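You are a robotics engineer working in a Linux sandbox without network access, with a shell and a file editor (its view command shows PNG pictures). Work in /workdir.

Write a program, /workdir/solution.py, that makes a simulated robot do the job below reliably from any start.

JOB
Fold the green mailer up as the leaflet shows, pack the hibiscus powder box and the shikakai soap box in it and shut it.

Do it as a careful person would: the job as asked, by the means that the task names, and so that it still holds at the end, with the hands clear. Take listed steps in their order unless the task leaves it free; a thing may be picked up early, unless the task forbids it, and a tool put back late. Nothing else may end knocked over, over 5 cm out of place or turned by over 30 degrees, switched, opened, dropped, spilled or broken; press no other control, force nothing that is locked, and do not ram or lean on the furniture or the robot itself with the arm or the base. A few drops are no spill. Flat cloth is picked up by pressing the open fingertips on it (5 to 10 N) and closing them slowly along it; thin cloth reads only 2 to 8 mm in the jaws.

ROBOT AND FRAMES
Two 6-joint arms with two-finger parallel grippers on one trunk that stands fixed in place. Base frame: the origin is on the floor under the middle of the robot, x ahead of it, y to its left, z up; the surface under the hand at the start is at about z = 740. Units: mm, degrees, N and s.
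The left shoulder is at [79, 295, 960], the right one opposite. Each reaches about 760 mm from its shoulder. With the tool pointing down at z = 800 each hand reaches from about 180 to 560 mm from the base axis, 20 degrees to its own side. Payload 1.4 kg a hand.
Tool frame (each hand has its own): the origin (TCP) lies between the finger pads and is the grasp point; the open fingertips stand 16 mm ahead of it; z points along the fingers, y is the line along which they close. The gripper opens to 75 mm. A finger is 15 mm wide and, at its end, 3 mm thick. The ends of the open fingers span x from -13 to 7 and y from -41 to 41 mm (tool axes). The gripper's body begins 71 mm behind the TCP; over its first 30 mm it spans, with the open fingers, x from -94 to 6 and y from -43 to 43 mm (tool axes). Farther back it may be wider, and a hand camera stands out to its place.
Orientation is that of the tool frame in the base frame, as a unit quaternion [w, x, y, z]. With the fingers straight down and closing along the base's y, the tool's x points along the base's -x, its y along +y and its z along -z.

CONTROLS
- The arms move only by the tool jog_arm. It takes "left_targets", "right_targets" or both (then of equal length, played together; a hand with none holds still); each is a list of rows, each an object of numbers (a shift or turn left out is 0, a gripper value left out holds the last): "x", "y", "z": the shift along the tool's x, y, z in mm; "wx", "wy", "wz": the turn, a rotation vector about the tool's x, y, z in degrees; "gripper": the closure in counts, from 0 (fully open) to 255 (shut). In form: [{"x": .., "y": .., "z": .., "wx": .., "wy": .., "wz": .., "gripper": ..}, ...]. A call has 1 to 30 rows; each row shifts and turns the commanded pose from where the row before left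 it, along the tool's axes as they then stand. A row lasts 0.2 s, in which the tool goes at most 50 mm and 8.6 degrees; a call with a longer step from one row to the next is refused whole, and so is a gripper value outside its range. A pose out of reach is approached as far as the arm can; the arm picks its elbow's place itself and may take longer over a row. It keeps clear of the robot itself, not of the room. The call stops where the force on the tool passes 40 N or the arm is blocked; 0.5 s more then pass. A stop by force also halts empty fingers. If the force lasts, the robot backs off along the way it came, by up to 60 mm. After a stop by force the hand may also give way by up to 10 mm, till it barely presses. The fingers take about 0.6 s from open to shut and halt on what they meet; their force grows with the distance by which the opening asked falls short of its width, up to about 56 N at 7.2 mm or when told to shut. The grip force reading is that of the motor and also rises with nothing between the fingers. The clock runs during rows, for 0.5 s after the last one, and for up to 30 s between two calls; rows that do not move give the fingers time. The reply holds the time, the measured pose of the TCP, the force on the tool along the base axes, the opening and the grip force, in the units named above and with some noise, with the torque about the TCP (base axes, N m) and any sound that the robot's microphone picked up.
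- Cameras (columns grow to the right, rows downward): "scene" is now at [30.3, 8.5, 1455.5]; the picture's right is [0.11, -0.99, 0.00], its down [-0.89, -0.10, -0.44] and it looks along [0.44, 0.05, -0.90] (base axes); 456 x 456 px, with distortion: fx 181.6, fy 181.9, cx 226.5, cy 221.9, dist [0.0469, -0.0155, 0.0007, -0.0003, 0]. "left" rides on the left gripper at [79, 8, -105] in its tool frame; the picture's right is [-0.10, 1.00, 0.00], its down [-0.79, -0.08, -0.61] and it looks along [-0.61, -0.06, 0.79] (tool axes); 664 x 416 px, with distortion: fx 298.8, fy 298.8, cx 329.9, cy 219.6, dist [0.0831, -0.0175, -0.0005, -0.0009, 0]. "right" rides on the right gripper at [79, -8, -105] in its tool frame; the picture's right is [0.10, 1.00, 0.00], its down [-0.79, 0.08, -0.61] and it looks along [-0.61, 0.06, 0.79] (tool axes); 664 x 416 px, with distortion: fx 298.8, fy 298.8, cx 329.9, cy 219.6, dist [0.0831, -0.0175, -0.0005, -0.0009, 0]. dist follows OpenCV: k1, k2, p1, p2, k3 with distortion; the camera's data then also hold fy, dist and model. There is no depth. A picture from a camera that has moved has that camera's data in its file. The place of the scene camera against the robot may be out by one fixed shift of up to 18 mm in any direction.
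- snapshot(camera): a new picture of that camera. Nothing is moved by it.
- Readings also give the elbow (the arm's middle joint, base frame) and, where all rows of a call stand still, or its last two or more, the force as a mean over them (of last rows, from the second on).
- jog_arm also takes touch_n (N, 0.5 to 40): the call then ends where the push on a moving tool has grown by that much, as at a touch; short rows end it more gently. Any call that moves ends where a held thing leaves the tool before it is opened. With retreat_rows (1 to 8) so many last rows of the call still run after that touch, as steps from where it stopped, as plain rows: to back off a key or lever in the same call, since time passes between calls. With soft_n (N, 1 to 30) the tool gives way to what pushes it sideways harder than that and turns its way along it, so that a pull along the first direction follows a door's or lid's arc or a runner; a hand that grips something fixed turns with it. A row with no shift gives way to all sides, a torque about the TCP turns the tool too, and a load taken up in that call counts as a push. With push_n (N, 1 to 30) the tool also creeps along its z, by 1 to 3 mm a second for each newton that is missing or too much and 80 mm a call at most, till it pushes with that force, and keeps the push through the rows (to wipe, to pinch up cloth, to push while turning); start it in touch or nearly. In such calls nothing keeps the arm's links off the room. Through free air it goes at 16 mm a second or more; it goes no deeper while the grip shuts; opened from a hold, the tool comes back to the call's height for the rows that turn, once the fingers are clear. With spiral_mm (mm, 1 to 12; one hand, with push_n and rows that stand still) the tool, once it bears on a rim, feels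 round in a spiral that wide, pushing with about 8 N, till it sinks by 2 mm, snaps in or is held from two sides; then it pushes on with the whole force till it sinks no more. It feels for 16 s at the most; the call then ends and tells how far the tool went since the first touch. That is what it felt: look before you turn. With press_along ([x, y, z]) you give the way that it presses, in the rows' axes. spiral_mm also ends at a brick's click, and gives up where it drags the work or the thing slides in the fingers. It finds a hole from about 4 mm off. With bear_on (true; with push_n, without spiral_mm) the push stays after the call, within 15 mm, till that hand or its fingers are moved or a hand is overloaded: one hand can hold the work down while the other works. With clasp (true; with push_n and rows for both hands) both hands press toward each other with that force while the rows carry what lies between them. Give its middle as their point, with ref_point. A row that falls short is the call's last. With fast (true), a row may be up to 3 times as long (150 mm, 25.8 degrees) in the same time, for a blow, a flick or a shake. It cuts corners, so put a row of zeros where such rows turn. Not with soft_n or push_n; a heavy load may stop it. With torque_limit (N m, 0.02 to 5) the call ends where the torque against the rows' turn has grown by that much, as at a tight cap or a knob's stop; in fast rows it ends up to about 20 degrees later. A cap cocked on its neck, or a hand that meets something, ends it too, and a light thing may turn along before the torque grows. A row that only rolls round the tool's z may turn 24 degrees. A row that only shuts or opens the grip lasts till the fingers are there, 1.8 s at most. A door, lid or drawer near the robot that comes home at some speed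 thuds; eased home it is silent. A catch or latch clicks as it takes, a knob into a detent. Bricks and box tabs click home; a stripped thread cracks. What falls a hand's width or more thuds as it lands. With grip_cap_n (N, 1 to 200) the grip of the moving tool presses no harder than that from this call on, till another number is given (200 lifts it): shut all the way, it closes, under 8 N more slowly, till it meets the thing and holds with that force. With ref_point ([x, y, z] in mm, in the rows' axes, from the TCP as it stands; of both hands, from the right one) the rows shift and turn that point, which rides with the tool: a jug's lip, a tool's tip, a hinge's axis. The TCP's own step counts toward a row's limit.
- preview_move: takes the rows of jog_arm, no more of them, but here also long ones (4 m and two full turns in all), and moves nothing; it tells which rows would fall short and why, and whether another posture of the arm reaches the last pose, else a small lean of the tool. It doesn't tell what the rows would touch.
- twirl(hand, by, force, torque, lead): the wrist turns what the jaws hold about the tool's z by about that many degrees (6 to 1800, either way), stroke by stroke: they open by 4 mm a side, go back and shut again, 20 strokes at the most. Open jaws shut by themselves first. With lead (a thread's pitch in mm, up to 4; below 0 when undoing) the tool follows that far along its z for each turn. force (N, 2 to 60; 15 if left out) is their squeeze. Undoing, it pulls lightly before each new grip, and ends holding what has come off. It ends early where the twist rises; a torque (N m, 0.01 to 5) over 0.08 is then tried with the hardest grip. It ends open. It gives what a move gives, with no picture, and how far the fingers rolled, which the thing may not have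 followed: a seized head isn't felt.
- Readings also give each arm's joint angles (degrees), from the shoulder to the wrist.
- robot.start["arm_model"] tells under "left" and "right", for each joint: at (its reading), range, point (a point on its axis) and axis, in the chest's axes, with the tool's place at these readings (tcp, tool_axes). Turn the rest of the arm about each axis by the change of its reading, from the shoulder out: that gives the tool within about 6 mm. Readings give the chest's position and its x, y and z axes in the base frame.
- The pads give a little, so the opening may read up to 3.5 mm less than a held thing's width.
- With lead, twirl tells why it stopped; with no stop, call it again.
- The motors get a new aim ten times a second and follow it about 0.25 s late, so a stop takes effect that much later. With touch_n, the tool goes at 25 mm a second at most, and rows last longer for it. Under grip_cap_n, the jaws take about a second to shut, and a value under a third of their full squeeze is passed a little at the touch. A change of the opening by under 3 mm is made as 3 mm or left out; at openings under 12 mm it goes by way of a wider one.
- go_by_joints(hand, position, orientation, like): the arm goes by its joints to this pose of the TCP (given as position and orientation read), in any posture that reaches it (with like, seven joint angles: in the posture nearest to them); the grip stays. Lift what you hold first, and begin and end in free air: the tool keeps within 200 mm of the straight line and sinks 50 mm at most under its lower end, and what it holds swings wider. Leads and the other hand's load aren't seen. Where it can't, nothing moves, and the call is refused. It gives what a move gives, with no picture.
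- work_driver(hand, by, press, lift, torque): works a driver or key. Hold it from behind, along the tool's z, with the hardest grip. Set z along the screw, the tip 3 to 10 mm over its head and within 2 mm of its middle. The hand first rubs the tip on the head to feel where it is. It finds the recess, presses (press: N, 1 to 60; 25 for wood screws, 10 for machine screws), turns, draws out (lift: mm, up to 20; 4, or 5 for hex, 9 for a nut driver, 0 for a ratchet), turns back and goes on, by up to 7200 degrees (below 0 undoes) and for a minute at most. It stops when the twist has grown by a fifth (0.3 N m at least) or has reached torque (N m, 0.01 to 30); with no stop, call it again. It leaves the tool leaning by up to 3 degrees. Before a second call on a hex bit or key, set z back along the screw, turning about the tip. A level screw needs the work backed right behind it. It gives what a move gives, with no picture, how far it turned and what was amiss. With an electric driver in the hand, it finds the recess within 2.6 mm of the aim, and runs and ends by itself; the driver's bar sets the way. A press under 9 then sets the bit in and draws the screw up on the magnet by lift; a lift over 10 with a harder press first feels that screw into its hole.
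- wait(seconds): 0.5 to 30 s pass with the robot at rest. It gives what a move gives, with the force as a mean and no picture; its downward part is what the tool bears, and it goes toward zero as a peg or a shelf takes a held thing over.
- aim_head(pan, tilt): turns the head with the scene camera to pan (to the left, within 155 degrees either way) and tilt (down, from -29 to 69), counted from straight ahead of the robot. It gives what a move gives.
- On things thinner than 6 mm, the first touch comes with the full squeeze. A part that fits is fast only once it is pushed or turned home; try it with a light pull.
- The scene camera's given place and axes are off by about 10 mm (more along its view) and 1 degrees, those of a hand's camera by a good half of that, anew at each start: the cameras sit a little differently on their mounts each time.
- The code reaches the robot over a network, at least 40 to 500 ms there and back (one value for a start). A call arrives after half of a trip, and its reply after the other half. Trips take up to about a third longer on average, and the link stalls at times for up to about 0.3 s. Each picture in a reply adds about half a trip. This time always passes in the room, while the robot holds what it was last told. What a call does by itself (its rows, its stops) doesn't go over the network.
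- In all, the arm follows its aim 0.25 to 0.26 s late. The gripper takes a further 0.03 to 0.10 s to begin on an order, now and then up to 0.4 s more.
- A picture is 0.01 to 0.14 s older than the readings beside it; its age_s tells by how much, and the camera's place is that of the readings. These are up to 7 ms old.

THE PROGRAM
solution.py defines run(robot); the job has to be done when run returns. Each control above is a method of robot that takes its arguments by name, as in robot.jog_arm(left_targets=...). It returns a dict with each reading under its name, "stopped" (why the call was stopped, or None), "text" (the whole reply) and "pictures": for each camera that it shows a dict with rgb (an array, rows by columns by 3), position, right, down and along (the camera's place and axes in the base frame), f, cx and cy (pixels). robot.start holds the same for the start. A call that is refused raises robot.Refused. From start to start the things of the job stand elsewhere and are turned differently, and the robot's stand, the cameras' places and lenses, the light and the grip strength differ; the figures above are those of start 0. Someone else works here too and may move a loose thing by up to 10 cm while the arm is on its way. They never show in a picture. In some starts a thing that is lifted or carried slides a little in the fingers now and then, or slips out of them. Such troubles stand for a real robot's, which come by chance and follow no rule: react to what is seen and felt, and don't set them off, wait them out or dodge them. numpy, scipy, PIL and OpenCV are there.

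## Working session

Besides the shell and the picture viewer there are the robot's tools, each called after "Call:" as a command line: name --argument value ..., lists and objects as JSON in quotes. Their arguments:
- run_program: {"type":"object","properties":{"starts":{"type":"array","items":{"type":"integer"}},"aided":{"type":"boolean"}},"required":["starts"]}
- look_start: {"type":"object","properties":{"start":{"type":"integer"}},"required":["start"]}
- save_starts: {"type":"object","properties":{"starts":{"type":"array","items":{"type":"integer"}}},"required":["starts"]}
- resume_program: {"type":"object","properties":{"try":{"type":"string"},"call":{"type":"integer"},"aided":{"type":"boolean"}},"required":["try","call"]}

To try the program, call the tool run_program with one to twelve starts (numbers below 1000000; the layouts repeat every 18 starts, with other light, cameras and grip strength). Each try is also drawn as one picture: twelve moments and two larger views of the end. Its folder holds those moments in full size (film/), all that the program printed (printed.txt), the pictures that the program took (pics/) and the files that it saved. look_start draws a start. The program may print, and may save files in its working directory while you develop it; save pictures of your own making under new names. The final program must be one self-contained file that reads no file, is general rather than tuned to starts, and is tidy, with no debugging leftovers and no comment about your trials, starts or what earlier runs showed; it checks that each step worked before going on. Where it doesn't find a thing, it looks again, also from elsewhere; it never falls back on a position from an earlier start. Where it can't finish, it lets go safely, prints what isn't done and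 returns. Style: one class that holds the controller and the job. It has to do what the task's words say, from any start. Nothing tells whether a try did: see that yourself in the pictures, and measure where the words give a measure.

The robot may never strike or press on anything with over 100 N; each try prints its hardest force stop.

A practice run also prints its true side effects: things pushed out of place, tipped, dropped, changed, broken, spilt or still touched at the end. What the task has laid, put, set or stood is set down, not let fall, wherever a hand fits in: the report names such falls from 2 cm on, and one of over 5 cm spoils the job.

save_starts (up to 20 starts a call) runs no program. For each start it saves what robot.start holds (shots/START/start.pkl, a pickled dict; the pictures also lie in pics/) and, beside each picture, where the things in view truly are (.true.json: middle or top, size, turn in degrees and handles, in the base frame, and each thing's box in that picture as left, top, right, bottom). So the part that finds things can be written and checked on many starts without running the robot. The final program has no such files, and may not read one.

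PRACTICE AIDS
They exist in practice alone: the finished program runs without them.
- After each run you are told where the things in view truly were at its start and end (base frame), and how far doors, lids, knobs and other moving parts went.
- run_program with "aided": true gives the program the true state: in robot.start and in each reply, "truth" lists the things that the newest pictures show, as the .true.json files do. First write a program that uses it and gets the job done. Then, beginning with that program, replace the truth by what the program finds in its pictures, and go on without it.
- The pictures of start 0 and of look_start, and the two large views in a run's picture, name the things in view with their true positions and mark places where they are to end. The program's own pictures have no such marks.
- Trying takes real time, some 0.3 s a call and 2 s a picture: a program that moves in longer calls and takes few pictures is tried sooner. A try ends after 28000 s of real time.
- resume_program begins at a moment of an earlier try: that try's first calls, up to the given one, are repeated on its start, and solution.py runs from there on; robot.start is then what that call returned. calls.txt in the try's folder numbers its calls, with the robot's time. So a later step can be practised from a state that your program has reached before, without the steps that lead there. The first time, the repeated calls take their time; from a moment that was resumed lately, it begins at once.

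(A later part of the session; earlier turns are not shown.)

```bash
cd /workdir; ls; ls dev; cat dev/build.sh; wc -l dev/*.py; cat dev/ctl.py dev/prim.py
```

```text
dev
geo.py
pics
runs
shots
solution.py
start0
build.sh
calib.py
cam.py
crop.py
ctl.py
dry.py
e1.py
e10.py
e11.py
e12.py
e13.py
e14.py
e15.py
e16.py
e17.py
e18.py
e19.py
e2.py
e20.py
e21.py
e22.py
e23.py
e3.py
e4.py
e5.py
e6.py
e7.py
e8.py
e9.py
geom.py
kin.py
lib0.py
model.py
mont.py
prim.py
vis0.py
zero.py
cd /workdir; cat dev/lib0.py dev/kin.py dev/model.py dev/vis0.py dev/calib.py dev/ctl.py dev/prim.py dev/$1.py > solution.py
   64 dev/calib.py
   12 dev/cam.py
   10 dev/crop.py
  149 dev/ctl.py
   46 dev/dry.py
   26 dev/e1.py
   35 dev/e10.py
   24 dev/e11.py
   38 dev/e12.py
   16 dev/e13.py
   24 dev/e14.py
   25 dev/e15.py
   20 dev/e16.py
   20 dev/e17.py
   18 dev/e18.py
   11 dev/e19.py
   22 dev/e2.py
    7 dev/e20.py
    4 dev/e21.py
   10 dev/e22.py
   11 dev/e23.py
   16 dev/e3.py
   26 dev/e4.py
   19 dev/e5.py
   18 dev/e6.py
   33 dev/e7.py
   24 dev/e8.py
   33 dev/e9.py
   70 dev/geom.py
   30 dev/kin.py
   49 dev/lib0.py
   39 dev/model.py
   13 dev/mont.py
   88 dev/prim.py
   40 dev/vis0.py
   17 dev/zero.py
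 1107 total
TIP=np.array([0,0,16.]); KP=np.array([80,80,80,10,10,10.])
NAMES={'front wall':'front','back wall':'back','lid':'lid','tuck flap':'tuck'}
for _a,_b in (('right','R'),('left','L')):
    NAMES.update({_a+' outer wall':'outer'+_b,_a+' wall top':'top'+_b,_a+' inner wall':'inner'+_b,_a+' back ear':'bear'+_b,_a+' front ear':'fear'+_b,_a+' lid wing':'wing'+_b})
def tool(z,y=None,x=None):
    z=unit(z)
    if y is not None: y=unit(y-z*(np.asarray(y)@z)); x=np.cross(y,z)
    else: x=unit(x-z*(np.asarray(x)@z)); y=np.cross(z,x)
    return np.array([x,y,z]).T
def angle(A,B): return np.degrees(Rot.from_matrix(A.T@B).magnitude())
def slerp(A,B,f): return A@Rot.from_rotvec(f*Rot.from_matrix(A.T@B).as_rotvec()).as_matrix()
class Ctl:
    LIMIT=1
    def guess(s,**k): pass
    def __init__(s,robot,state=None):
        s.r=robot; s.last=robot.start; s.C=Calib(); s.log=[]; s.ang={}; s.calls=0; s.mech=[]; s.cen={}
        s.cmd={h:s.read(h) for h in SIDE}; s.bias={h:np.zeros(3) for h in SIDE}; s.goal={}
        if state:
            S=pickle.load(open(f'/workdir/runs/{state[0]}/state_{state[1]}.pkl','rb'))
            s.C.x=S['x']; s.cmd=S['cmd']; s.bias=S['bias']; s.goal=S['goal']; s.blank=S['blank']; s.ang=S['ang']; s.calls=S['calls']
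    def save(s,name):
        pickle.dump(dict(x=s.C.x,cmd=s.cmd,bias=s.bias,goal=s.goal,blank=s.blank,ang=s.ang,calls=s.calls),open(f'state_{name}.pkl','wb')); print('SAVED',name,'call',s.calls)
    def read(s,h): return np.array(s.last[h+'_position'],float),quatR(s.last[h+'_orientation'])
    def q(s,h): return ik(h,*s.read(h))[0]
    def M(s): return Rz(s.blank[2]),np.array([*s.blank[:2],TABLE])
    def world(s,tip,R):
        M,c=s.M(); return c+M@(np.asarray(tip,float)-R@TIP),M@R
    def tip(s,h):
        g=s.goal[h]; pt=g[2].get('pt',TIP) if len(g)>2 else TIP
        M,c=s.M(); p,R=s.C.true(h,s.q(h)); return M.T@(p+R@pt-c)
    def margin(s,h,tip,R): return ik(h,*s.world(tip,R))[1]
    def call(s,name,**kw):
        s.last=getattr(s.r,name)(**kw); s.calls+=1; s.truth(s.last); return s.last
    def sync(s):
        """aided: take the mailer's pose from the truth"""
        F=frames(s.ang); A=[[0,0]]; B=[s.true_blank[:2]]
        for n,p in s.piv.items():
            par,pt=PANELS[n][:2]; pt=(pt[0],{'bear':88.7,'fear':-88.7,'wing':172.7}.get(n[:4],pt[1]))
            if par=='base' or all(abs(v)<3 for v in s.ang.values()): A.append((F[par][0]@[*pt,0]+F[par][1])[:2]); B.append(p[:2])
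        A,B=np.array(A,float),np.array(B,float); a,b=A-A.mean(0),B-B.mean(0)
        y=np.degrees(np.arctan2((a[:,0]*b[:,1]-a[:,1]*b[:,0]).sum(),(a*b).sum())) if len(A)>2 else s.true_blank[3]
        s.blank=np.r_[B.mean(0)-Rz(y)[:2,:2]@A.mean(0),y]
    def truth(s,r):
        piv=s.piv={}
        for t in r.get('truth') or []:
            n=NAMES.get(t['name'][13:])
            if n: s.ang[n]=t['now']; piv[n]=t['pivot']
            if t['name']=='green mailer': s.true_blank=(*t['centre'],t['yaw'],t['tilt'])
    def play(s,paths,**kw):
        """paths: hand -> list of (p,R,grip) in reading space, one row each"""
        n=max(len(v) for v in paths.values())
        for k in range(0,n,30):
            args={}
            for h,v in paths.items():
                rows=[]
                for i in range(k,min(k+30,n)):
                    p,R,g=v[min(i,len(v)-1)]; p0,R0=s.cmd[h]; d=R0.T@(p-p0); w=np.degrees(Rot.from_matrix(R0.T@R).as_rotvec())
                    row=dict(zip(('x','y','z','wx','wy','wz'),map(float,np.r_[d,w])))
                    if g is not None: row['gripper']=int(g)
                    rows.append(row); s.cmd[h]=(p,R)
                args[h+'_targets']=rows
            r=s.call('jog_arm',**args,**kw)
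            s.mech.append({h:(ik(h,*s.cmd[h])[0],s.q(h),r[h+'_wrist_force'],r[h+'_torque']) for h in SIDE})
            extra=[l for l in r['text'].split('\n') if not any(l.startswith(a) for a in ('time','left_','right_','chest','head pan','left joints','right joints','stops so'))]
            if extra: print('   >>',' | '.join(extra))
            if r['stopped'] or 'out of reach' in r['text']:
                for h in paths: s.cmd[h]=s.read(h); s.bias[h]=np.zeros(3)
                return False
        return True
    def rows(s,h,way,step,turn,grip):
        out=[]; p0,R0=s.cmd[h]
        for w in way:
            o=w[2] if len(w)>2 else {}; pt=o.get('pt',TIP); w=(w[0]+w[1]@(TIP-pt),w[1])
            q=s.C.joints(h,*s.world(w[0],w[1]))
            if 'F' in o:
                M,c=s.M(); p,R,pts,ax=fk(h,q,True); at=p+R@pt
                q=q+np.degrees([np.cross(a,at-b)@(M@o['F'])/1000 for a,b in zip(ax,pts+pts[4:])]/KP)
            p,R=fk(h,q); p=p+s.bias[h]
            m=s.margin(h,w[0],w[1])
            if m<s.LIMIT: raise RuntimeError(f'margin {h} {w[0]} {m} {q}')
            n=max(1,int(np.ceil(max(np.linalg.norm(p-p0)/step,angle(R0,R)/turn))))
            g=o.get('g',grip)
            out+=[(p0+(p-p0)*i/n,slerp(R0,R,i/n),g) for i in range(1,n+1)]; p0,R0=p,R
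        s.goal[h]=(np.array(way[-1][0],float),*way[-1][1:])
        return out
    def move(s,h,*way,step=30,turn=8,grip=None,**kw):
        return s.play({h:s.rows(h,way,step,turn,grip)},**kw)
    def both(s,L,R,step=30,turn=8,**kw):
        return s.play({'left':s.rows('left',L,step,turn,None),'right':s.rows('right',R,step,turn,None)},**kw)
    def swing(s,h,q1,grip=None):
        q0=ik(h,*s.cmd[h])[0]; s.bias[h]=np.zeros(3); n=1
        while True:
            P=[fk(h,q0+(q1-q0)*i/n) for i in range(n+1)]
            if all(np.linalg.norm(a[0]-b[0])<40 and angle(a[1],b[1])<8.3 for a,b in zip(P,P[1:])): break
            n+=1
        return [(*a,grip) for a in P[1:]]
    def fly(s,h,tip,R,o={},grip=None):
        goal=(np.array(tip,float),R,o); tip=tip+R@(TIP-o.get('pt',TIP)); grip=o.get('g',grip)
        m=s.margin(h,tip,R)
        if m<s.LIMIT: raise RuntimeError(f'margin {h} {tip} {m}')
        s.goal[h]=goal
        return s.play({h:s.swing(h,s.C.joints(h,*s.world(tip,R)),grip)})
    def settle(s,h,tol=.8,n=3):
        M,c=s.M()
        for _ in range(n):
            e=s.goal[h][0]-s.tip(h)
            if np.linalg.norm(e)<tol: break
            s.bias[h]=s.bias[h]+M@e*.9; s.move(h,s.goal[h])
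    def grip(s,h,g,**kw): s.play({h:[(*s.cmd[h],g)]*2},**kw)
    def home(s,*hs,grip=None):
        s.play({h:s.swing(h,ik(h,[300,330*SIDE[h],1000],DOWN)[0],grip) for h in hs})
    def snap(s,cam,name=''):
        r=s.r.snapshot(camera=cam); s.calls+=1; s.truth(r); p=r['pictures'][cam]
        s.log.append(dict(name=name,cam=cam,pic=p,read={k:v for k,v in s.last.items() if k!='pictures'},truth=r.get('truth'),x=dict(s.C.x),blank=getattr(s,'blank',None),ang=dict(s.ang),true_blank=getattr(s,'true_blank',None)))
        pickle.dump(s.log,open('log.pkl','wb')); return p
    def say(s,tag,h,*names):
        M,c=s.M(); tb=getattr(s,'true_blank',None)
        mv=np.r_[(M.T@(np.array(tb[:3])-c))[:2],tb[2]-741,(tb[3]-s.blank[2]+180)%360-180,tb[4]] if tb else ''
        print(f"{tag:10s} t{s.last['time']:.0f} goal",s.goal[h][0],'tip',s.tip(h),'F',M.T@s.last[h+'_wrist_force'],'op',s.last[h+'_opening'],'|',' '.join(f'{n}={s.ang.get(n,np.nan):.0f}' for n in names),'| mv',np.round(mv).astype(int) if tb else '')
    def calibrate(s):
        m=[t for t in s.last['truth'] if t['name']=='green mailer'][0]; s.blank=np.array([*m['centre'][:2],m['yaw']]); M,c=s.M()
        s.home('left','right'); rng=np.random.default_rng(1)
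        for h in SIDE:
            poses=[]; pic=s.r.start['pictures'][h]
            while len(poses)<60:
                R=Rot.from_rotvec(np.radians([rng.uniform(-45,45),rng.uniform(-40,10),0])).as_matrix()@Rz(rng.uniform(-120,120))@DOWN
                p=c+[rng.uniform(-120,150),rng.uniform(-200,200),rng.uniform(50,110)]
                q,mg=ik(h,p,R); Rc=R@MOUNT_R[h]; tc=p+R@MOUNT_T[h]
                if mg<10 or tc[2]<860: continue
                P=c+PO@M.T; uv=project(pic,P,Rc,tc); vis=(uv[:,0]>0)&(uv[:,0]<664)&(uv[:,1]>0)&(uv[:,1]<300)&((P-tc)@Rc[:,2]>50)
                if vis.mean()>.6: poses.append(q)
            Q=np.array(poses); W=Q*[2,2,1,1,1,.6]; pick=[int(np.argmin(Q[:,5]))]
            while len(pick)<8: pick.append(int(np.argmax(np.min(np.linalg.norm(W[:,None]-W[pick],axis=2),1))))
            for k,q in enumerate(sorted(Q[pick],key=lambda q:q[5])):
                s.play({h:s.swing(h,q,0)+[(*fk(h,q),0)]}); p=s.snap(h,'cal'); s.C.add_flat(h,p,s.blank)
                g=greenness(p)
                for sg,u in find_tips(p,h).items():
                    i=u.astype(int)
                    if g[i[1]-12:i[1]-4,i[0]-12:i[0]+12].min()>.06: s.C.tips[h].append((APEX*[1,sg,1],u))
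            s.home(h,grip=255)
        s.blank=s.C.solve(s.blank,(.5,.5,.3)); print('calib',s.C.rms,len(s.C.views),[len(v) for v in s.C.tips.values()],s.blank)

def G(op): return int(round(255*(1-op/75)))
def cs(a): return np.cos(np.radians(a)),np.sin(np.radians(a))
def W(p,R,F=(0,0,0),pt=TIP,op=None,show=0,**ang):
    o=dict(F=np.array(F,float),pt=np.array(pt,float),ang=ang,show=show)
    if op is not None: o['g']=G(op)
    return (np.array(p,float),R,o)
def pad(R,op,side,x=0): return np.array([x,np.sign(R[:,1]@side)*op/2,16])
def best(s,h,cands):
    """cands: list of lists of way points; returns the one with the best joint margin"""
    return max(cands,key=lambda ws:min(s.margin(h,w[0]+w[1]@(TIP-w[2]['pt']),w[1]) for w in ws))
def pry(s,h,N,at,out,L,angs,xt,cap=8,f=10,keep=False,lean=0):
    op=L-6; D=tool(-Z,x=xt)@Ry(-lean); sg=np.sign(D[:,1]@out); ax=np.cross(out,Z); at=np.array([*at,0.]); cx=5*np.sign(lean); po=np.array([cx,sg*op/2,16])
    def O(d,z,t,F=(0,0,0),op=None): return W(at+out*(L+d)+Z*z,rot(ax,-t)@D,F,po,op)
    def st(): return f"[{' '.join('%.0f'%s.ang[n] for n in N)} op{s.last[h+'_opening']:.1f} g{s.last[h+'_gripper_force']:.0f} y{(s.tip(h)-at)@out:.1f} z{s.tip(h)[2]:.1f}]"
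    s.fly(h,*O(4,50,5,op=op)); s.move(h,O(4,9,5)); s.settle(h)
    s.move(h,O(4,-4,5),O(4,0,5,-4*Z),step=6); o=[st()]
    s.move(h,O(0,0,5,-4*Z-3*out),step=4); o.append(st())
    R=rot(ax,-2.5)@D; mid=at+out*(L-op/2)+Z*1.3
    s.move(h,W(mid,R,-12*Z-out,(cx,0,16))); o.append(st())
    s.play({h:[(*s.cmd[h],G(op-(14 if s.LIMIT>0 else 0)))]*5},grip_cap_n=cap); o.append(st())
    hp=np.array([cx,sg*(s.last[h+'_opening']/2-L),16])-1.35*D[2]*-1; ok=True
    for a in angs:
        s.move(h,W(at+Z*1.35,rot(ax,a)@D,-f*Z,hp,**{N[0]:a}),turn=4); o.append(st())
        if s.last[h+'_gripper_force']<2.5: ok=False; break
    if not keep:
        s.guess(**{N[0]:max(0,.55*a-7)}); Ra=rot(ax,a); s.grip(h,G(op+12),grip_cap_n=200); s.move(h,W(at+Ra@(Z*8+out*3),Ra@D,(0,0,0),hp),W(at+Ra@(Z*25+out*8)+Z*20,Ra@D,(0,0,0),hp)); s.sync()
    print(N,*o,'rest',[s.ang[n] for n in N]); return ok
def slide(s,h,d,at=(0,0)):
    R=max((tool(-Z,y=X*k) for k in (1,-1)),key=lambda R:s.margin(h,[*at,0],R))
    s.fly(h,*W([*at,40],R,op=30)); s.move(h,W([*at,12],R)); s.settle(h); s.move(h,W([*at,-5],R),W([*at,2],R,[0,0,-5]),step=8)
    s.move(h,W([at[0]+d[0],at[1]+d[1],2],R,[*(4*unit(d)),-5]),step=10); p=s.tip(h); s.move(h,W(p+Z*5,R),W(p+Z*40,R)); s.snap('scene'); s.sync(); print('slid',s.blank)
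def fold_pinch(s,h,N,at,out,L,a0,a1,xt,r=None,f=3):
    """pinch a raised panel by its faces and turn it about its hinge"""
    r=L-18 if r is None else r; ax=np.cross(out,Z); at=np.array([*at,1.35]); D=tool(-Z,x=xt)
    def P(r,a,b,op=None,f=0): return W(at+rot(ax,a)@out*r,rot(ax,b-90)@D,-f*Z,(0,0,16),op)
    def st(): return f"[{' '.join('%.0f'%s.ang[n] for n in N)} op{s.last[h+'_opening']:.1f}]"
    w=P(L+10,a0-2,28,20); s.fly(h,w[0]+Z*60,*w[1:]); s.move(h,w); s.settle(h); o=[st()]
    s.move(h,P(r,a0+2,28),step=10); o.append(st())
    s.move(h,P(r,28,28,0),P(r,28,28,0),step=10,grip_cap_n=200); o.append(st())
    s.move(h,*[W(at,rot(ax,a-90)@D,-f*Z,(0,0,16+r)) for a in np.linspace(28,a1,int((a1-28)/8)+2)[1:]]); o.append(st()); print(N,*o)
def carry(s,h,to):
    g=s.goal[h]; b0=s.blank.copy(); rows=[]; n=int(max(abs(to[2]-b0[2])/4,np.linalg.norm(to[:2]-b0[:2])/15))+1
    for k in range(n+1):
        s.blank=b0+(to-b0)*k/n; r=s.rows(h,[W(g[0]+Z*6,g[1],pt=g[2]['pt'])],1e3,1e3,None); rows+=r
    s.play({h:rows}); s.move(h,W(g[0],g[1],pt=g[2]['pt']))
GRABS=np.array([(194,0),(-194,0),(105,186),(-105,186),(0,257),(116,-88),(-116,-88),(116,88),(-116,88),(0,30)],float); COM=np.array([0,65.])
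def turn2(yaw,p):
    c,n=cs(yaw); return np.stack([c*p[...,0]-n*p[...,1],n*p[...,0]+c*p[...,1]],-1)
def dragged(b,p,d):
    yaw=b[...,2]; r=p-COM
    for _ in range(5):
        w=turn2(yaw,r); yaw=yaw+np.degrees(.74*.93*(w[...,0]*d[...,1]-w[...,1]*d[...,0])/5/(17000+(r*r).sum(-1)))
    return np.concatenate([b[...,:2]+turn2(b[...,2],p)+.9*d-turn2(yaw,p),yaw[...,None]],-1)
def plan_drag(b,goal,grabs=GRABS):
    A=np.arange(16)*22.5; D=np.concatenate([np.stack(cs(A),1)*L for L in (20,45,80,130,200)]); P=np.repeat(grabs,len(D),0); D=np.tile(D,(len(grabs),1))
    def step(b):
        a=b[...,:2]+turn2(b[...,2],P); e=a+D; b2=dragged(b,P,D)
        ok=lambda y:(np.linalg.norm(a-[60,y],axis=-1)<480)&(np.linalg.norm(e-[60,y],axis=-1)<480)
        bad=~(ok(-300)|ok(300))|(a[...,0]<300)|(e[...,0]<300)|(b2[...,0]<300)
        return b2,np.hypot(np.linalg.norm(b2[...,:2]-goal[:2],axis=-1),((b2[...,2]-goal[2]+180)%360-180)*3.5)+bad*1e4,ok(-300),a
    b1,c1,right,a=step(np.array(b)[None]); k=np.nonzero(c1<1e4)[0]; c2=step(b1[k][:,None])[1].min(1)
    i=k[np.argmin(np.minimum(c1[k],c2+8)+.25*c1[k])]
    return 'right' if right[i] else 'left',P[i],D[i],b1[i]
def place(s,goal,grabs=GRABS,tol=18):
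    goal=np.array(goal,float)
    for _ in range(10):
        e=s.blank-goal; e[2]=((e[2]+180)%360-180)*3.5
        if np.linalg.norm(e)<tol: break
        h,p,d,b1=plan_drag(s.blank,goal,grabs); M,c=s.M(); R=M.T@DOWN; d=M.T@[*d,0]; p=np.array([*p,0])
        s.fly(h,*W(p+Z*60,R,op=0)); s.move(h,W(p+Z*8,R),W(p-Z*4,R),W(p+Z,R,-6*Z),step=12); s.move(h,W(p+d+Z,R,unit(d)*3.5-6*Z),step=14)
        q=s.tip(h); s.move(h,W(q+Z*5,R),W(q+Z*60,R)); s.home(h); s.snap('scene'); s.sync(); print(h,p,d,'want',b1,'got',s.blank)
def aim(t,az,side=1):
    c,n=cs(az); ct,st=cs(t); return tool([st*c,st*n,-ct],x=side*np.array([-n,c,0]))
def A(s,*N): return ' '.join(f'{n}={s.ang[n]:.0f}' for n in N)
def hold(s,h,p,R,f=14,pt=TIP,back=None):
    p=np.array([*p,THICK]); back=Z*70 if back is None else back
    s.fly(h,*W(p+back,R,pt=pt,op=0)); s.move(h,W(p+Z*12,R,pt=pt)); s.settle(h); s.move(h,W(p-Z*8,R,pt=pt),W(p,R,-f*Z,pt),step=8)
def leave(s,h,d=(0,0,90)):
    g=s.goal[h]; pt=g[2]['pt']; s.move(h,W(g[0]+unit(d)*6,g[1],pt=pt),W(g[0]+d,g[1],pt=pt)); s.home(h)
def arc(y0,sg,x,r,a,v=0):
    """point behind a wall hinged at y0 that lies flat toward sg*y"""
    c,n=cs(a); return np.array([x,y0+sg*(r*c+v*n),1.35+r*n-v*c])
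def on_panel(name,ang,pt,az,side,tilt=0,lift=0,F=(0,0,0),op=None,depth=8,show=0):
    """fingers on the two faces of a panel; pt: pivot on the flat blank; az: direction in the blank from which the hand comes"""
    Rp,tp=frames(ang)[name]; c,n=cs(az); u=np.array([c,n,0]); R=Rp@rot(np.cross(u,Z),tilt)@tool(-u,x=side*np.array([n,-c,0]))
    return W(Rp@[*pt,lift]+tp,R,F,(0,0,16-depth),op,show,**ang)
def take(s,h,name,ang,edge,az,side,N,deep=24,t=27,cap=12,op=22):
    """edge: point on the free edge; the panel is raised to t degrees on the lower finger, then pinched"""
    c,n=cs(az); u=np.array([c,n]); e=np.array(edge,float); a0=ang[name]
    def P(d,a,lift,op=None): return on_panel(name,{**ang,name:a},e-u*d,az,side,t-a,lift,op=op,depth=0)
    def st(): return f"[{A(s,*N)} op{s.last[h+'_opening']:.1f} {s.tip(h)-s.goal[h][0]}]"
    w=P(-10,a0,op/2-5,op); s.fly(h,w[0]+Z*50,*w[1:]); s.move(h,w); s.settle(h); o=[st()]
    s.move(h,P(9,a0,op/2-4),step=6); o.append(st())
    s.move(h,P(11,t,op/2-2),P(deep,t,op/2-3),step=8); o.append(st())
    s.move(h,P(deep,t,0,0),P(deep,t,0),P(deep,t,0),P(deep,t,0),step=10,grip_cap_n=cap); o.append(st()); print('take',*o); return e-u*(deep-8)
```

```bash
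cd /workdir; cat dev/e23.py; cat dev/model.py; cat dev/kin.py; cat dev/lib0.py
```

```text
def run(robot):
    s=Ctl(robot,('033_start13','wing')); h='right'; N=('back','lid','wingR')
    def say(t): print(t,s.tip(h)-s.goal[h][0],A(s,*N),s.true_blank,s.last[h+'_opening'],s.last[h+'_gripper_force'])
    hold(s,'left',(-40,-20),aim(35,90),18); s.sync(); print('hold',s.blank)
    pt=take(s,h,'wingR',{'wingR':s.ang['wingR']},(136,178),-25,1,N,cap=10); s.snap(h)
    P=lambda a,w,b,op=None,d=0:on_panel('wingR',dict(back=a,wingR=w),pt+d*np.array(cs(b)),b,1,show=a in(60,120),op=op)
    for ks in (((15,27,-22),(30,25,-10)),((45,22,3),(60,20,15)),((75,17,27),(90,15,35)),((105,12,38),(123,10,40))):
        s.move(h,*[P(*k) for k in ks],step=14,turn=6); say(ks[-1][0])
    s.snap('scene'); s.call('wait',seconds=10); say('held')
    s.move(h,P(105,12,38),P(90,15,35),P(72,15,30),step=14); s.move(h,P(72,15,30,40),P(72,15,30,40),P(72,15,30,40,70),grip_cap_n=200); print('rest',A(s,*N))
    s.home(h); leave(s,'left',(0,-20,80)); s.snap('scene'); s.sync(); s.save('back')
TABLE=740.0
THICK=2.7
def _mirror(poly): return [(-x,y) for x,y in poly[::-1]]
def _whole(half): return half+_mirror(half)
_EAR=[(89.9,60),(138.5,60.5),(142.3,64),(142.3,102),(117,115.8),(89.9,117.8)]
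_WING=[(82,122),(90,124),(101,128.5),(112.5,137),(125,151),(136,168),(136,204),(82,222.7)]
# name: (parent, point on the hinge, hinge axis, outline in the flat blank)
PANELS={'base':(None,(0,0),(1,0),_whole([(93.3,-56.5),(93.3,56.5)])),
 'front':('base',(0,-56.5),(-1,0),_whole([(4,-109.6),(8,-112.5),(10.5,-119.5),(89.9,-119.5),(89.9,-56.5)])),
 'back':('base',(0,56.5),(1,0),_whole([(89.9,56.5),(89.9,119.6)])),
 'lid':('back',(0,119.6),(1,0),_whole([(82,119.6),(82,229.3)])),
 'tuck':('lid',(0,229.3),(1,0),_whole([(77.5,229.3),(77.5,265),(76,273),(71.5,279.2),(65.3,283.5),(58,285.3)]))}
for _n,_s in (('R',1),('L',-1)):
    _m=(lambda p:p) if _s>0 else _mirror
    PANELS['outer'+_n]=('base',(93.3*_s,0),(0,-_s),_m([(93.3,-58),(156.2,-58),(156.2,58),(93.3,58)]))
    PANELS['top'+_n]=('outer'+_n,(156.2*_s,0),(0,-_s),_m([(156.2,-53.5),(163.1,-53.5),(163.1,53.5),(156.2,53.5)]))
    PANELS['inner'+_n]=('top'+_n,(163.1*_s,0),(0,-_s),_m([(163.1,-53.5),(225.3,-50.6),(225.3,50.6),(163.1,53.5)]))
    PANELS['bear'+_n]=('back',(89.9*_s,88),(0,-_s),_m(_EAR))
    PANELS['fear'+_n]=('front',(89.9*_s,-88),(0,-_s),_m([(x,-y) for x,y in _EAR[::-1]]))
    PANELS['wing'+_n]=('lid',(82*_s,172),(0,-_s),_m(_WING))
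SLOTS=[[(s*83.7,t*18.3),(s*88.7,t*18.3),(s*88.7,t*42),(s*83.7,t*42)] for s in (1,-1) for t in (1,-1)]
def frames(ang):
    """Pose (R,t) of each panel: flat blank coordinates (z from the card's middle) to the mailer frame (z from the table)."""
    F={}
    for n,(par,pt,ax,_) in PANELS.items():
        if par is None: F[n]=(np.eye(3),np.array([0,0,THICK/2])); continue
        R=rot([*ax,0],ang.get(n,0.)); p=np.array([*pt,0.]); Rp,tp=F[par]
        F[n]=(Rp@R,Rp@(p-R@p)+tp)
    return F
def outline_samples(step=4.):
    P=[];N=[]
    polys=[np.array(v[3],'f4') for v in PANELS.values()]
    for poly in polys:
        for a,b in zip(poly,np.roll(poly,-1,0)):
            L=np.linalg.norm(b-a); d=(b-a)/L; n=np.array([d[1],-d[0]]); k=int(L/step)
            for t in (np.arange(k)+.5)/max(k,1):
                p=a+t*(b-a)
                if all(cv2.pointPolygonTest(o,tuple(map(float,p+n*e)),False)<0 for o in polys for e in (1,4,7)): P.append([*p,0]);N.append([*n,0])
    return np.array(P),np.array(N)
QLIM=np.array([[-148,173],[-88,118],[2,175],[-88,88],[2,178],[-118,118]],float)
SIDE={'left':1,'right':-1}
def Rx(a):
    c,s=np.cos(np.radians(a)),np.sin(np.radians(a)); return np.array([[1,0,0],[0,c,-s],[0,s,c]])
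def Ry(a):
    c,s=np.cos(np.radians(a)),np.sin(np.radians(a)); return np.array([[c,0,s],[0,1,0],[-s,0,c]])
def Rz(a):
    c,s=np.cos(np.radians(a)),np.sin(np.radians(a)); return np.array([[c,-s,0],[s,c,0],[0,0,1]])
def fk(h,q,full=False):
    s=SIDE[h]; R=Rz(-s*q[0]); b=np.array([60,300.*s,960]); sh=b+R@[20,0,0]
    R2=R@Ry(q[1]); el=sh+R2@[0,0,264]
    R3=R2@Ry(q[2]-90); wr=el+R3@[245,0,60]
    R4=R3@Ry(q[3]-90); W=wr+R4@[0,0,-74]
    R5=R4@Rx(s*(q[4]-90)); R6=R5@Rz(s*q[5])
    p=W+R6@[-44,0,-166.3]
    if full: return p,R6@DOWN,[b,sh,el,wr,W],[-s*Z,R[:,1],R[:,1],R[:,1],s*R4[:,0],s*R5[:,2]]
    return p,R6@DOWN
def ik(h,p,Rt):
    s=SIDE[h]; R6=Rt@DOWN; W=np.asarray(p,float)-R6@[-44,0,-166.3]-[60,300.*s,960]
    a=np.degrees(np.arctan2(W[1],W[0])); M=Rz(-a)@R6
    pitch=np.degrees(np.arctan2(M[0,2],M[2,2])); side=np.degrees(-np.arcsin(np.clip(M[1,2],-1,1))); roll=np.degrees(np.arctan2(M[1,0],M[1,1]))
    w=np.array([np.hypot(W[0],W[1])-20,0,W[2]])-Ry(pitch)@[0,0,-74]
    d=np.hypot(w[0],w[2]); L=np.hypot(245,60)
    c=(d*d-264**2-L*L)/(2*264*L)
    bend=np.degrees(np.arccos(np.clip(c,-1,1)))
    q2=np.degrees(np.arctan2(w[0],w[2])-np.arctan2(L*np.sin(np.radians(bend)),264+L*np.cos(np.radians(bend))))
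    q3=bend+np.degrees(np.arctan2(60,245))
    q=np.array([-s*a,q2,q3,pitch+180-q2-q3,90+s*side,s*roll])
    m=min((q-QLIM[:,0]).min(),(QLIM[:,1]-q).min(),(264+L-d)/2)
    return q,m
import numpy as np, cv2, pickle, os, sys
from scipy.spatial.transform import Rotation as Rot
from PIL import Image
np.set_printoptions(precision=1,suppress=True,linewidth=200)
def quatR(q): return Rot.from_quat([q[1],q[2],q[3],q[0]]).as_matrix()
def Rquat(R):
    x,y,z,w=Rot.from_matrix(R).as_quat(); return [float(w),float(x),float(y),float(z)]
def rot(axis,deg): 
    a=np.asarray(axis,float); return Rot.from_rotvec(a/np.linalg.norm(a)*np.radians(deg)).as_matrix()
def unit(v):
    v=np.asarray(v,float); return v/np.linalg.norm(v)
DOWN=np.diag([-1.,1,-1])
X,Y,Z=np.eye(3)
class Bot:
    def __init__(s,robot):
        s.r=robot; s.last=robot.start
        s.cmd={h:s.pose(h) for h in ('left','right')}
    def pose(s,h):
        return np.array(s.last[h+'_position'],float),quatR(s.last[h+'_orientation'])
    def rows(s,h,p,R,n):
        p0,R0=s.cmd[h]; rv=Rot.from_matrix(R0.T@R).as_rotvec()
        out=[];Rk=R0
        for k in range(n):
            d=Rk.T@(p-p0)/n; w=np.degrees(rv)/n
            out.append(dict(x=d[0],y=d[1],z=d[2],wx=w[0],wy=w[1],wz=w[2]))
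            Rk=Rk@Rot.from_rotvec(rv/n).as_matrix()
        return out
    def go(s,grip=None,step=40,**kw):
        T={h:kw.pop(h) for h in ('left','right') if h in kw}
        n=1
        for h,(p,R) in T.items():
            p0,R0=s.cmd[h]
            n=max(n,int(np.ceil(np.linalg.norm(np.array(p)-p0)/step)),int(np.ceil(np.degrees(Rot.from_matrix(R0.T@R).magnitude())/8)))
        rows={h:s.rows(h,np.array(p,float),R,n) for h,(p,R) in T.items()}
        if grip is not None:
            for h in rows: rows[h][0]['gripper']=grip
        for k in range(0,n,30):
            s.last=s.r.jog_arm(**{h+'_targets':[{a:float(b) for a,b in r.items()} for r in rows[h][k:k+30]] for h in rows},**kw)
        for h,(p,R) in T.items():
            s.cmd[h]=(np.array(p,float),R)
            pm,Rm=s.pose(h)
            if getattr(s,'verbose',0): print('t',s.last['time'],h,'cmd',np.array(p,float),'err',pm-p,'rot',np.degrees(Rot.from_matrix(Rm@R.T).as_rotvec()),'F',s.last[h+'_wrist_force'],'q',s.last[h+'_joint angles'],s.last['stopped'])
        return s.last
    def snap(s,cam,name=None):
        r=s.r.snapshot(camera=cam)
        if not hasattr(s,'log'): s.log=[]
        s.log.append(dict(name=name,cam=cam,pic=r['pictures'][cam],read={k:v for k,v in s.last.items() if k not in('pictures',)},truth=r.get('truth')))
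        pickle.dump(s.log,open('log.pkl','wb'))
        return r['pictures'][cam]
```

Call:
resume_program --try "033_start13" --call 66 --aided true

```text
start 13: the program ran to its end; ended at 164 s after 27 calls; force stops 0; side effects: none; picture: runs/035_start13/film.png
truly, at the start (base frame, mm): green mailer middle [409.0, -35.0, 741.0], turned -80.0 degrees; hibiscus powder box middle [502.0, 205.0, 749.0], turned 17.0 degrees; green mailer inside top [413.0, -35.0, 743.0], turned -80.0 degrees; shikakai soap box middle [372.0, 252.0, 749.0], turned -177.0 degrees; green mailer left inner wall middle [376.0, 156.0, 741.0], turned to 0.0 degrees (shut 90.0, open 0.0); green mailer left wall top middle [382.0, 122.0, 741.0], turned to 0.0 degrees (shut 90.0, open 0.0); green mailer left outer wall middle [388.0, 88.0, 741.0], turned to -0.0 degrees (shut 90.0, open 0.0); green mailer left front ear middle [304.0, 63.0, 741.0], turned to -0.0 degrees (shut 90.0, open 0.0); folded uniform shorts middle [378.0, -617.0, 763.0], turned -90.0 degrees; green mailer left back ear middle [475.0, 93.0, 741.0], turned to 0.0 degrees (shut 90.0, open 0.0); folded uniform shorts middle [366.0, -627.0, 747.0], turned -91.0 degrees; green mailer right inner wall middle [442.0, -227.0, 741.0], turned to 0.0 degrees (shut 90.0, open 0.0); green mailer left lid wing middle [563.0, 98.0, 741.0], turned to 0.0 degrees (shut 90.0, open 0.0); green mailer front wall middle [323.0, -50.0, 741.0], turned to 0.0 degrees (shut 90.0, open 0.0); green mailer right front ear middle [343.0, -163.0, 741.0], turned to -0.0 degrees (shut 90.0, open 0.0); green mailer right wall top middle [436.0, -193.0, 741.0], turned to 0.0 degrees (shut 90.0, open 0.0)
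truly, at the end (base frame, mm): green mailer middle [386.0, -20.0, 741.0], turned -90.0 degrees; hibiscus powder box middle [502.0, 205.0, 749.0], turned 17.0 degrees; green mailer inside top [390.0, -20.0, 743.0], turned -90.0 degrees; shikakai soap box middle [372.0, 252.0, 749.0], turned -177.0 degrees; green mailer right inner wall middle [385.0, -215.0, 742.0], turned to 0.0 degrees (shut 90.0, open 0.0); green mailer right wall top middle [385.0, -180.0, 742.0], turned to -0.0 degrees (shut 90.0, open 0.0); green mailer left inner wall middle [386.0, 174.0, 742.0], turned to 0.1 degrees (shut 90.0, open 0.0); green mailer right lid wing middle [491.0, -125.0, 849.0], turned to 12.2 degrees (shut 90.0, open 0.0); green mailer right front ear middle [299.0, -135.0, 742.0], turned to 0.0 degrees (shut 90.0, open 0.0); green mailer right outer wall middle [385.0, -145.0, 742.0], turned to 0.2 degrees (shut 90.0, open 0.0); green mailer left wall top middle [386.0, 139.0, 742.0], turned to -0.1 degrees (shut 90.0, open 0.0); green mailer right back ear middle [456.0, -135.0, 768.0], turned to 0.2 degrees (shut 90.0, open 0.0); green mailer left lid wing middle [495.0, 85.0, 847.0], turned to 0.1 degrees (shut 90.0, open 0.0); green mailer left front ear middle [299.0, 95.0, 742.0], turned to 0.0 degrees (shut 90.0, open 0.0); green mailer left outer wall middle [386.0, 105.0, 742.0], turned to 0.0 degrees (shut 90.0, open 0.0); green mailer left back ear middle [456.0, 95.0, 768.0], turned to 0.1 degrees (shut 90.0, open 0.0)
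truly, parts that move: green mailer left inner wall turns from 90 (shut) to 0 (open) degrees: 0 at the start, 0 to 0.1 on the way, 0.1 at the end; green mailer left wall top turns from 90 (shut) to 0 (open) degrees: 0 at the start, -0.1 to 0 on the way, -0.1 at the end; green mailer left outer wall turns from 90 (shut) to 0 (open) degrees: -0 at the start, -0 to 0.1 on the way, 0 at the end; green mailer left front ear turns from 90 (shut) to 0 (open) degrees: -0 at the start, -0 to -0 on the way, 0 at the end; green mailer left back ear turns from 90 (shut) to 0 (open) degrees: 0 at the start, 0 to 0.1 on the way, 0.1 at the end; green mailer right inner wall turns from 90 (shut) to 0 (open) degrees: 0 at the start, 0 to 0 on the way, 0 at the end; green mailer left lid wing turns from 90 (shut) to 0 (open) degrees: 0 at the start, 0 to 0.1 on the way, 0.1 at the end; green mailer front wall turns from 90 (shut) to 0 (open) degrees: 0 at the start, 0 to 0.1 on the way, 0.1 at the end
hold [385.8 -20.6 -89.9]
take [back=0 lid=-0 wingR=8 op22.3 [ 0.1  0.4 -0.2]] [back=0 lid=-0 wingR=9 op22.3 [ 0.2 -2.3 -0.6]] [back=1 lid=-0 wingR=18 op22.3 [ 2.8 -2.9 -3.5]] [back=0 lid=-0 wingR=26 op2.5 [-0.9 -0.7 -0.1]]
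30 [  1.2   4.3 -12.9] back=17 lid=11 wingR=28 (386.0, -21.0, 741.0, -90.0, 0) 2.7 9.6
60 [ 2.1  5.9 -7.4] back=49 lid=11 wingR=22 (386.0, -21.0, 741.0, -90.0, 0) 2.7 9.9
90 [ 3.8  6.1 -3.2] back=82 lid=8 wingR=16 (386.0, -21.0, 741.0, -90.0, 0) 2.7 10.0
123 [4.3 6.3 0.3] back=115 lid=8 wingR=12 (386.0, -21.0, 741.0, -90.0, 0) 2.7 9.8
held [4.2 6.1 0.2] back=115 lid=8 wingR=12 (386.0, -21.0, 741.0, -90.0, 0) 2.7 10.0
rest back=63 lid=1 wingR=12
SAVED back call 93
```

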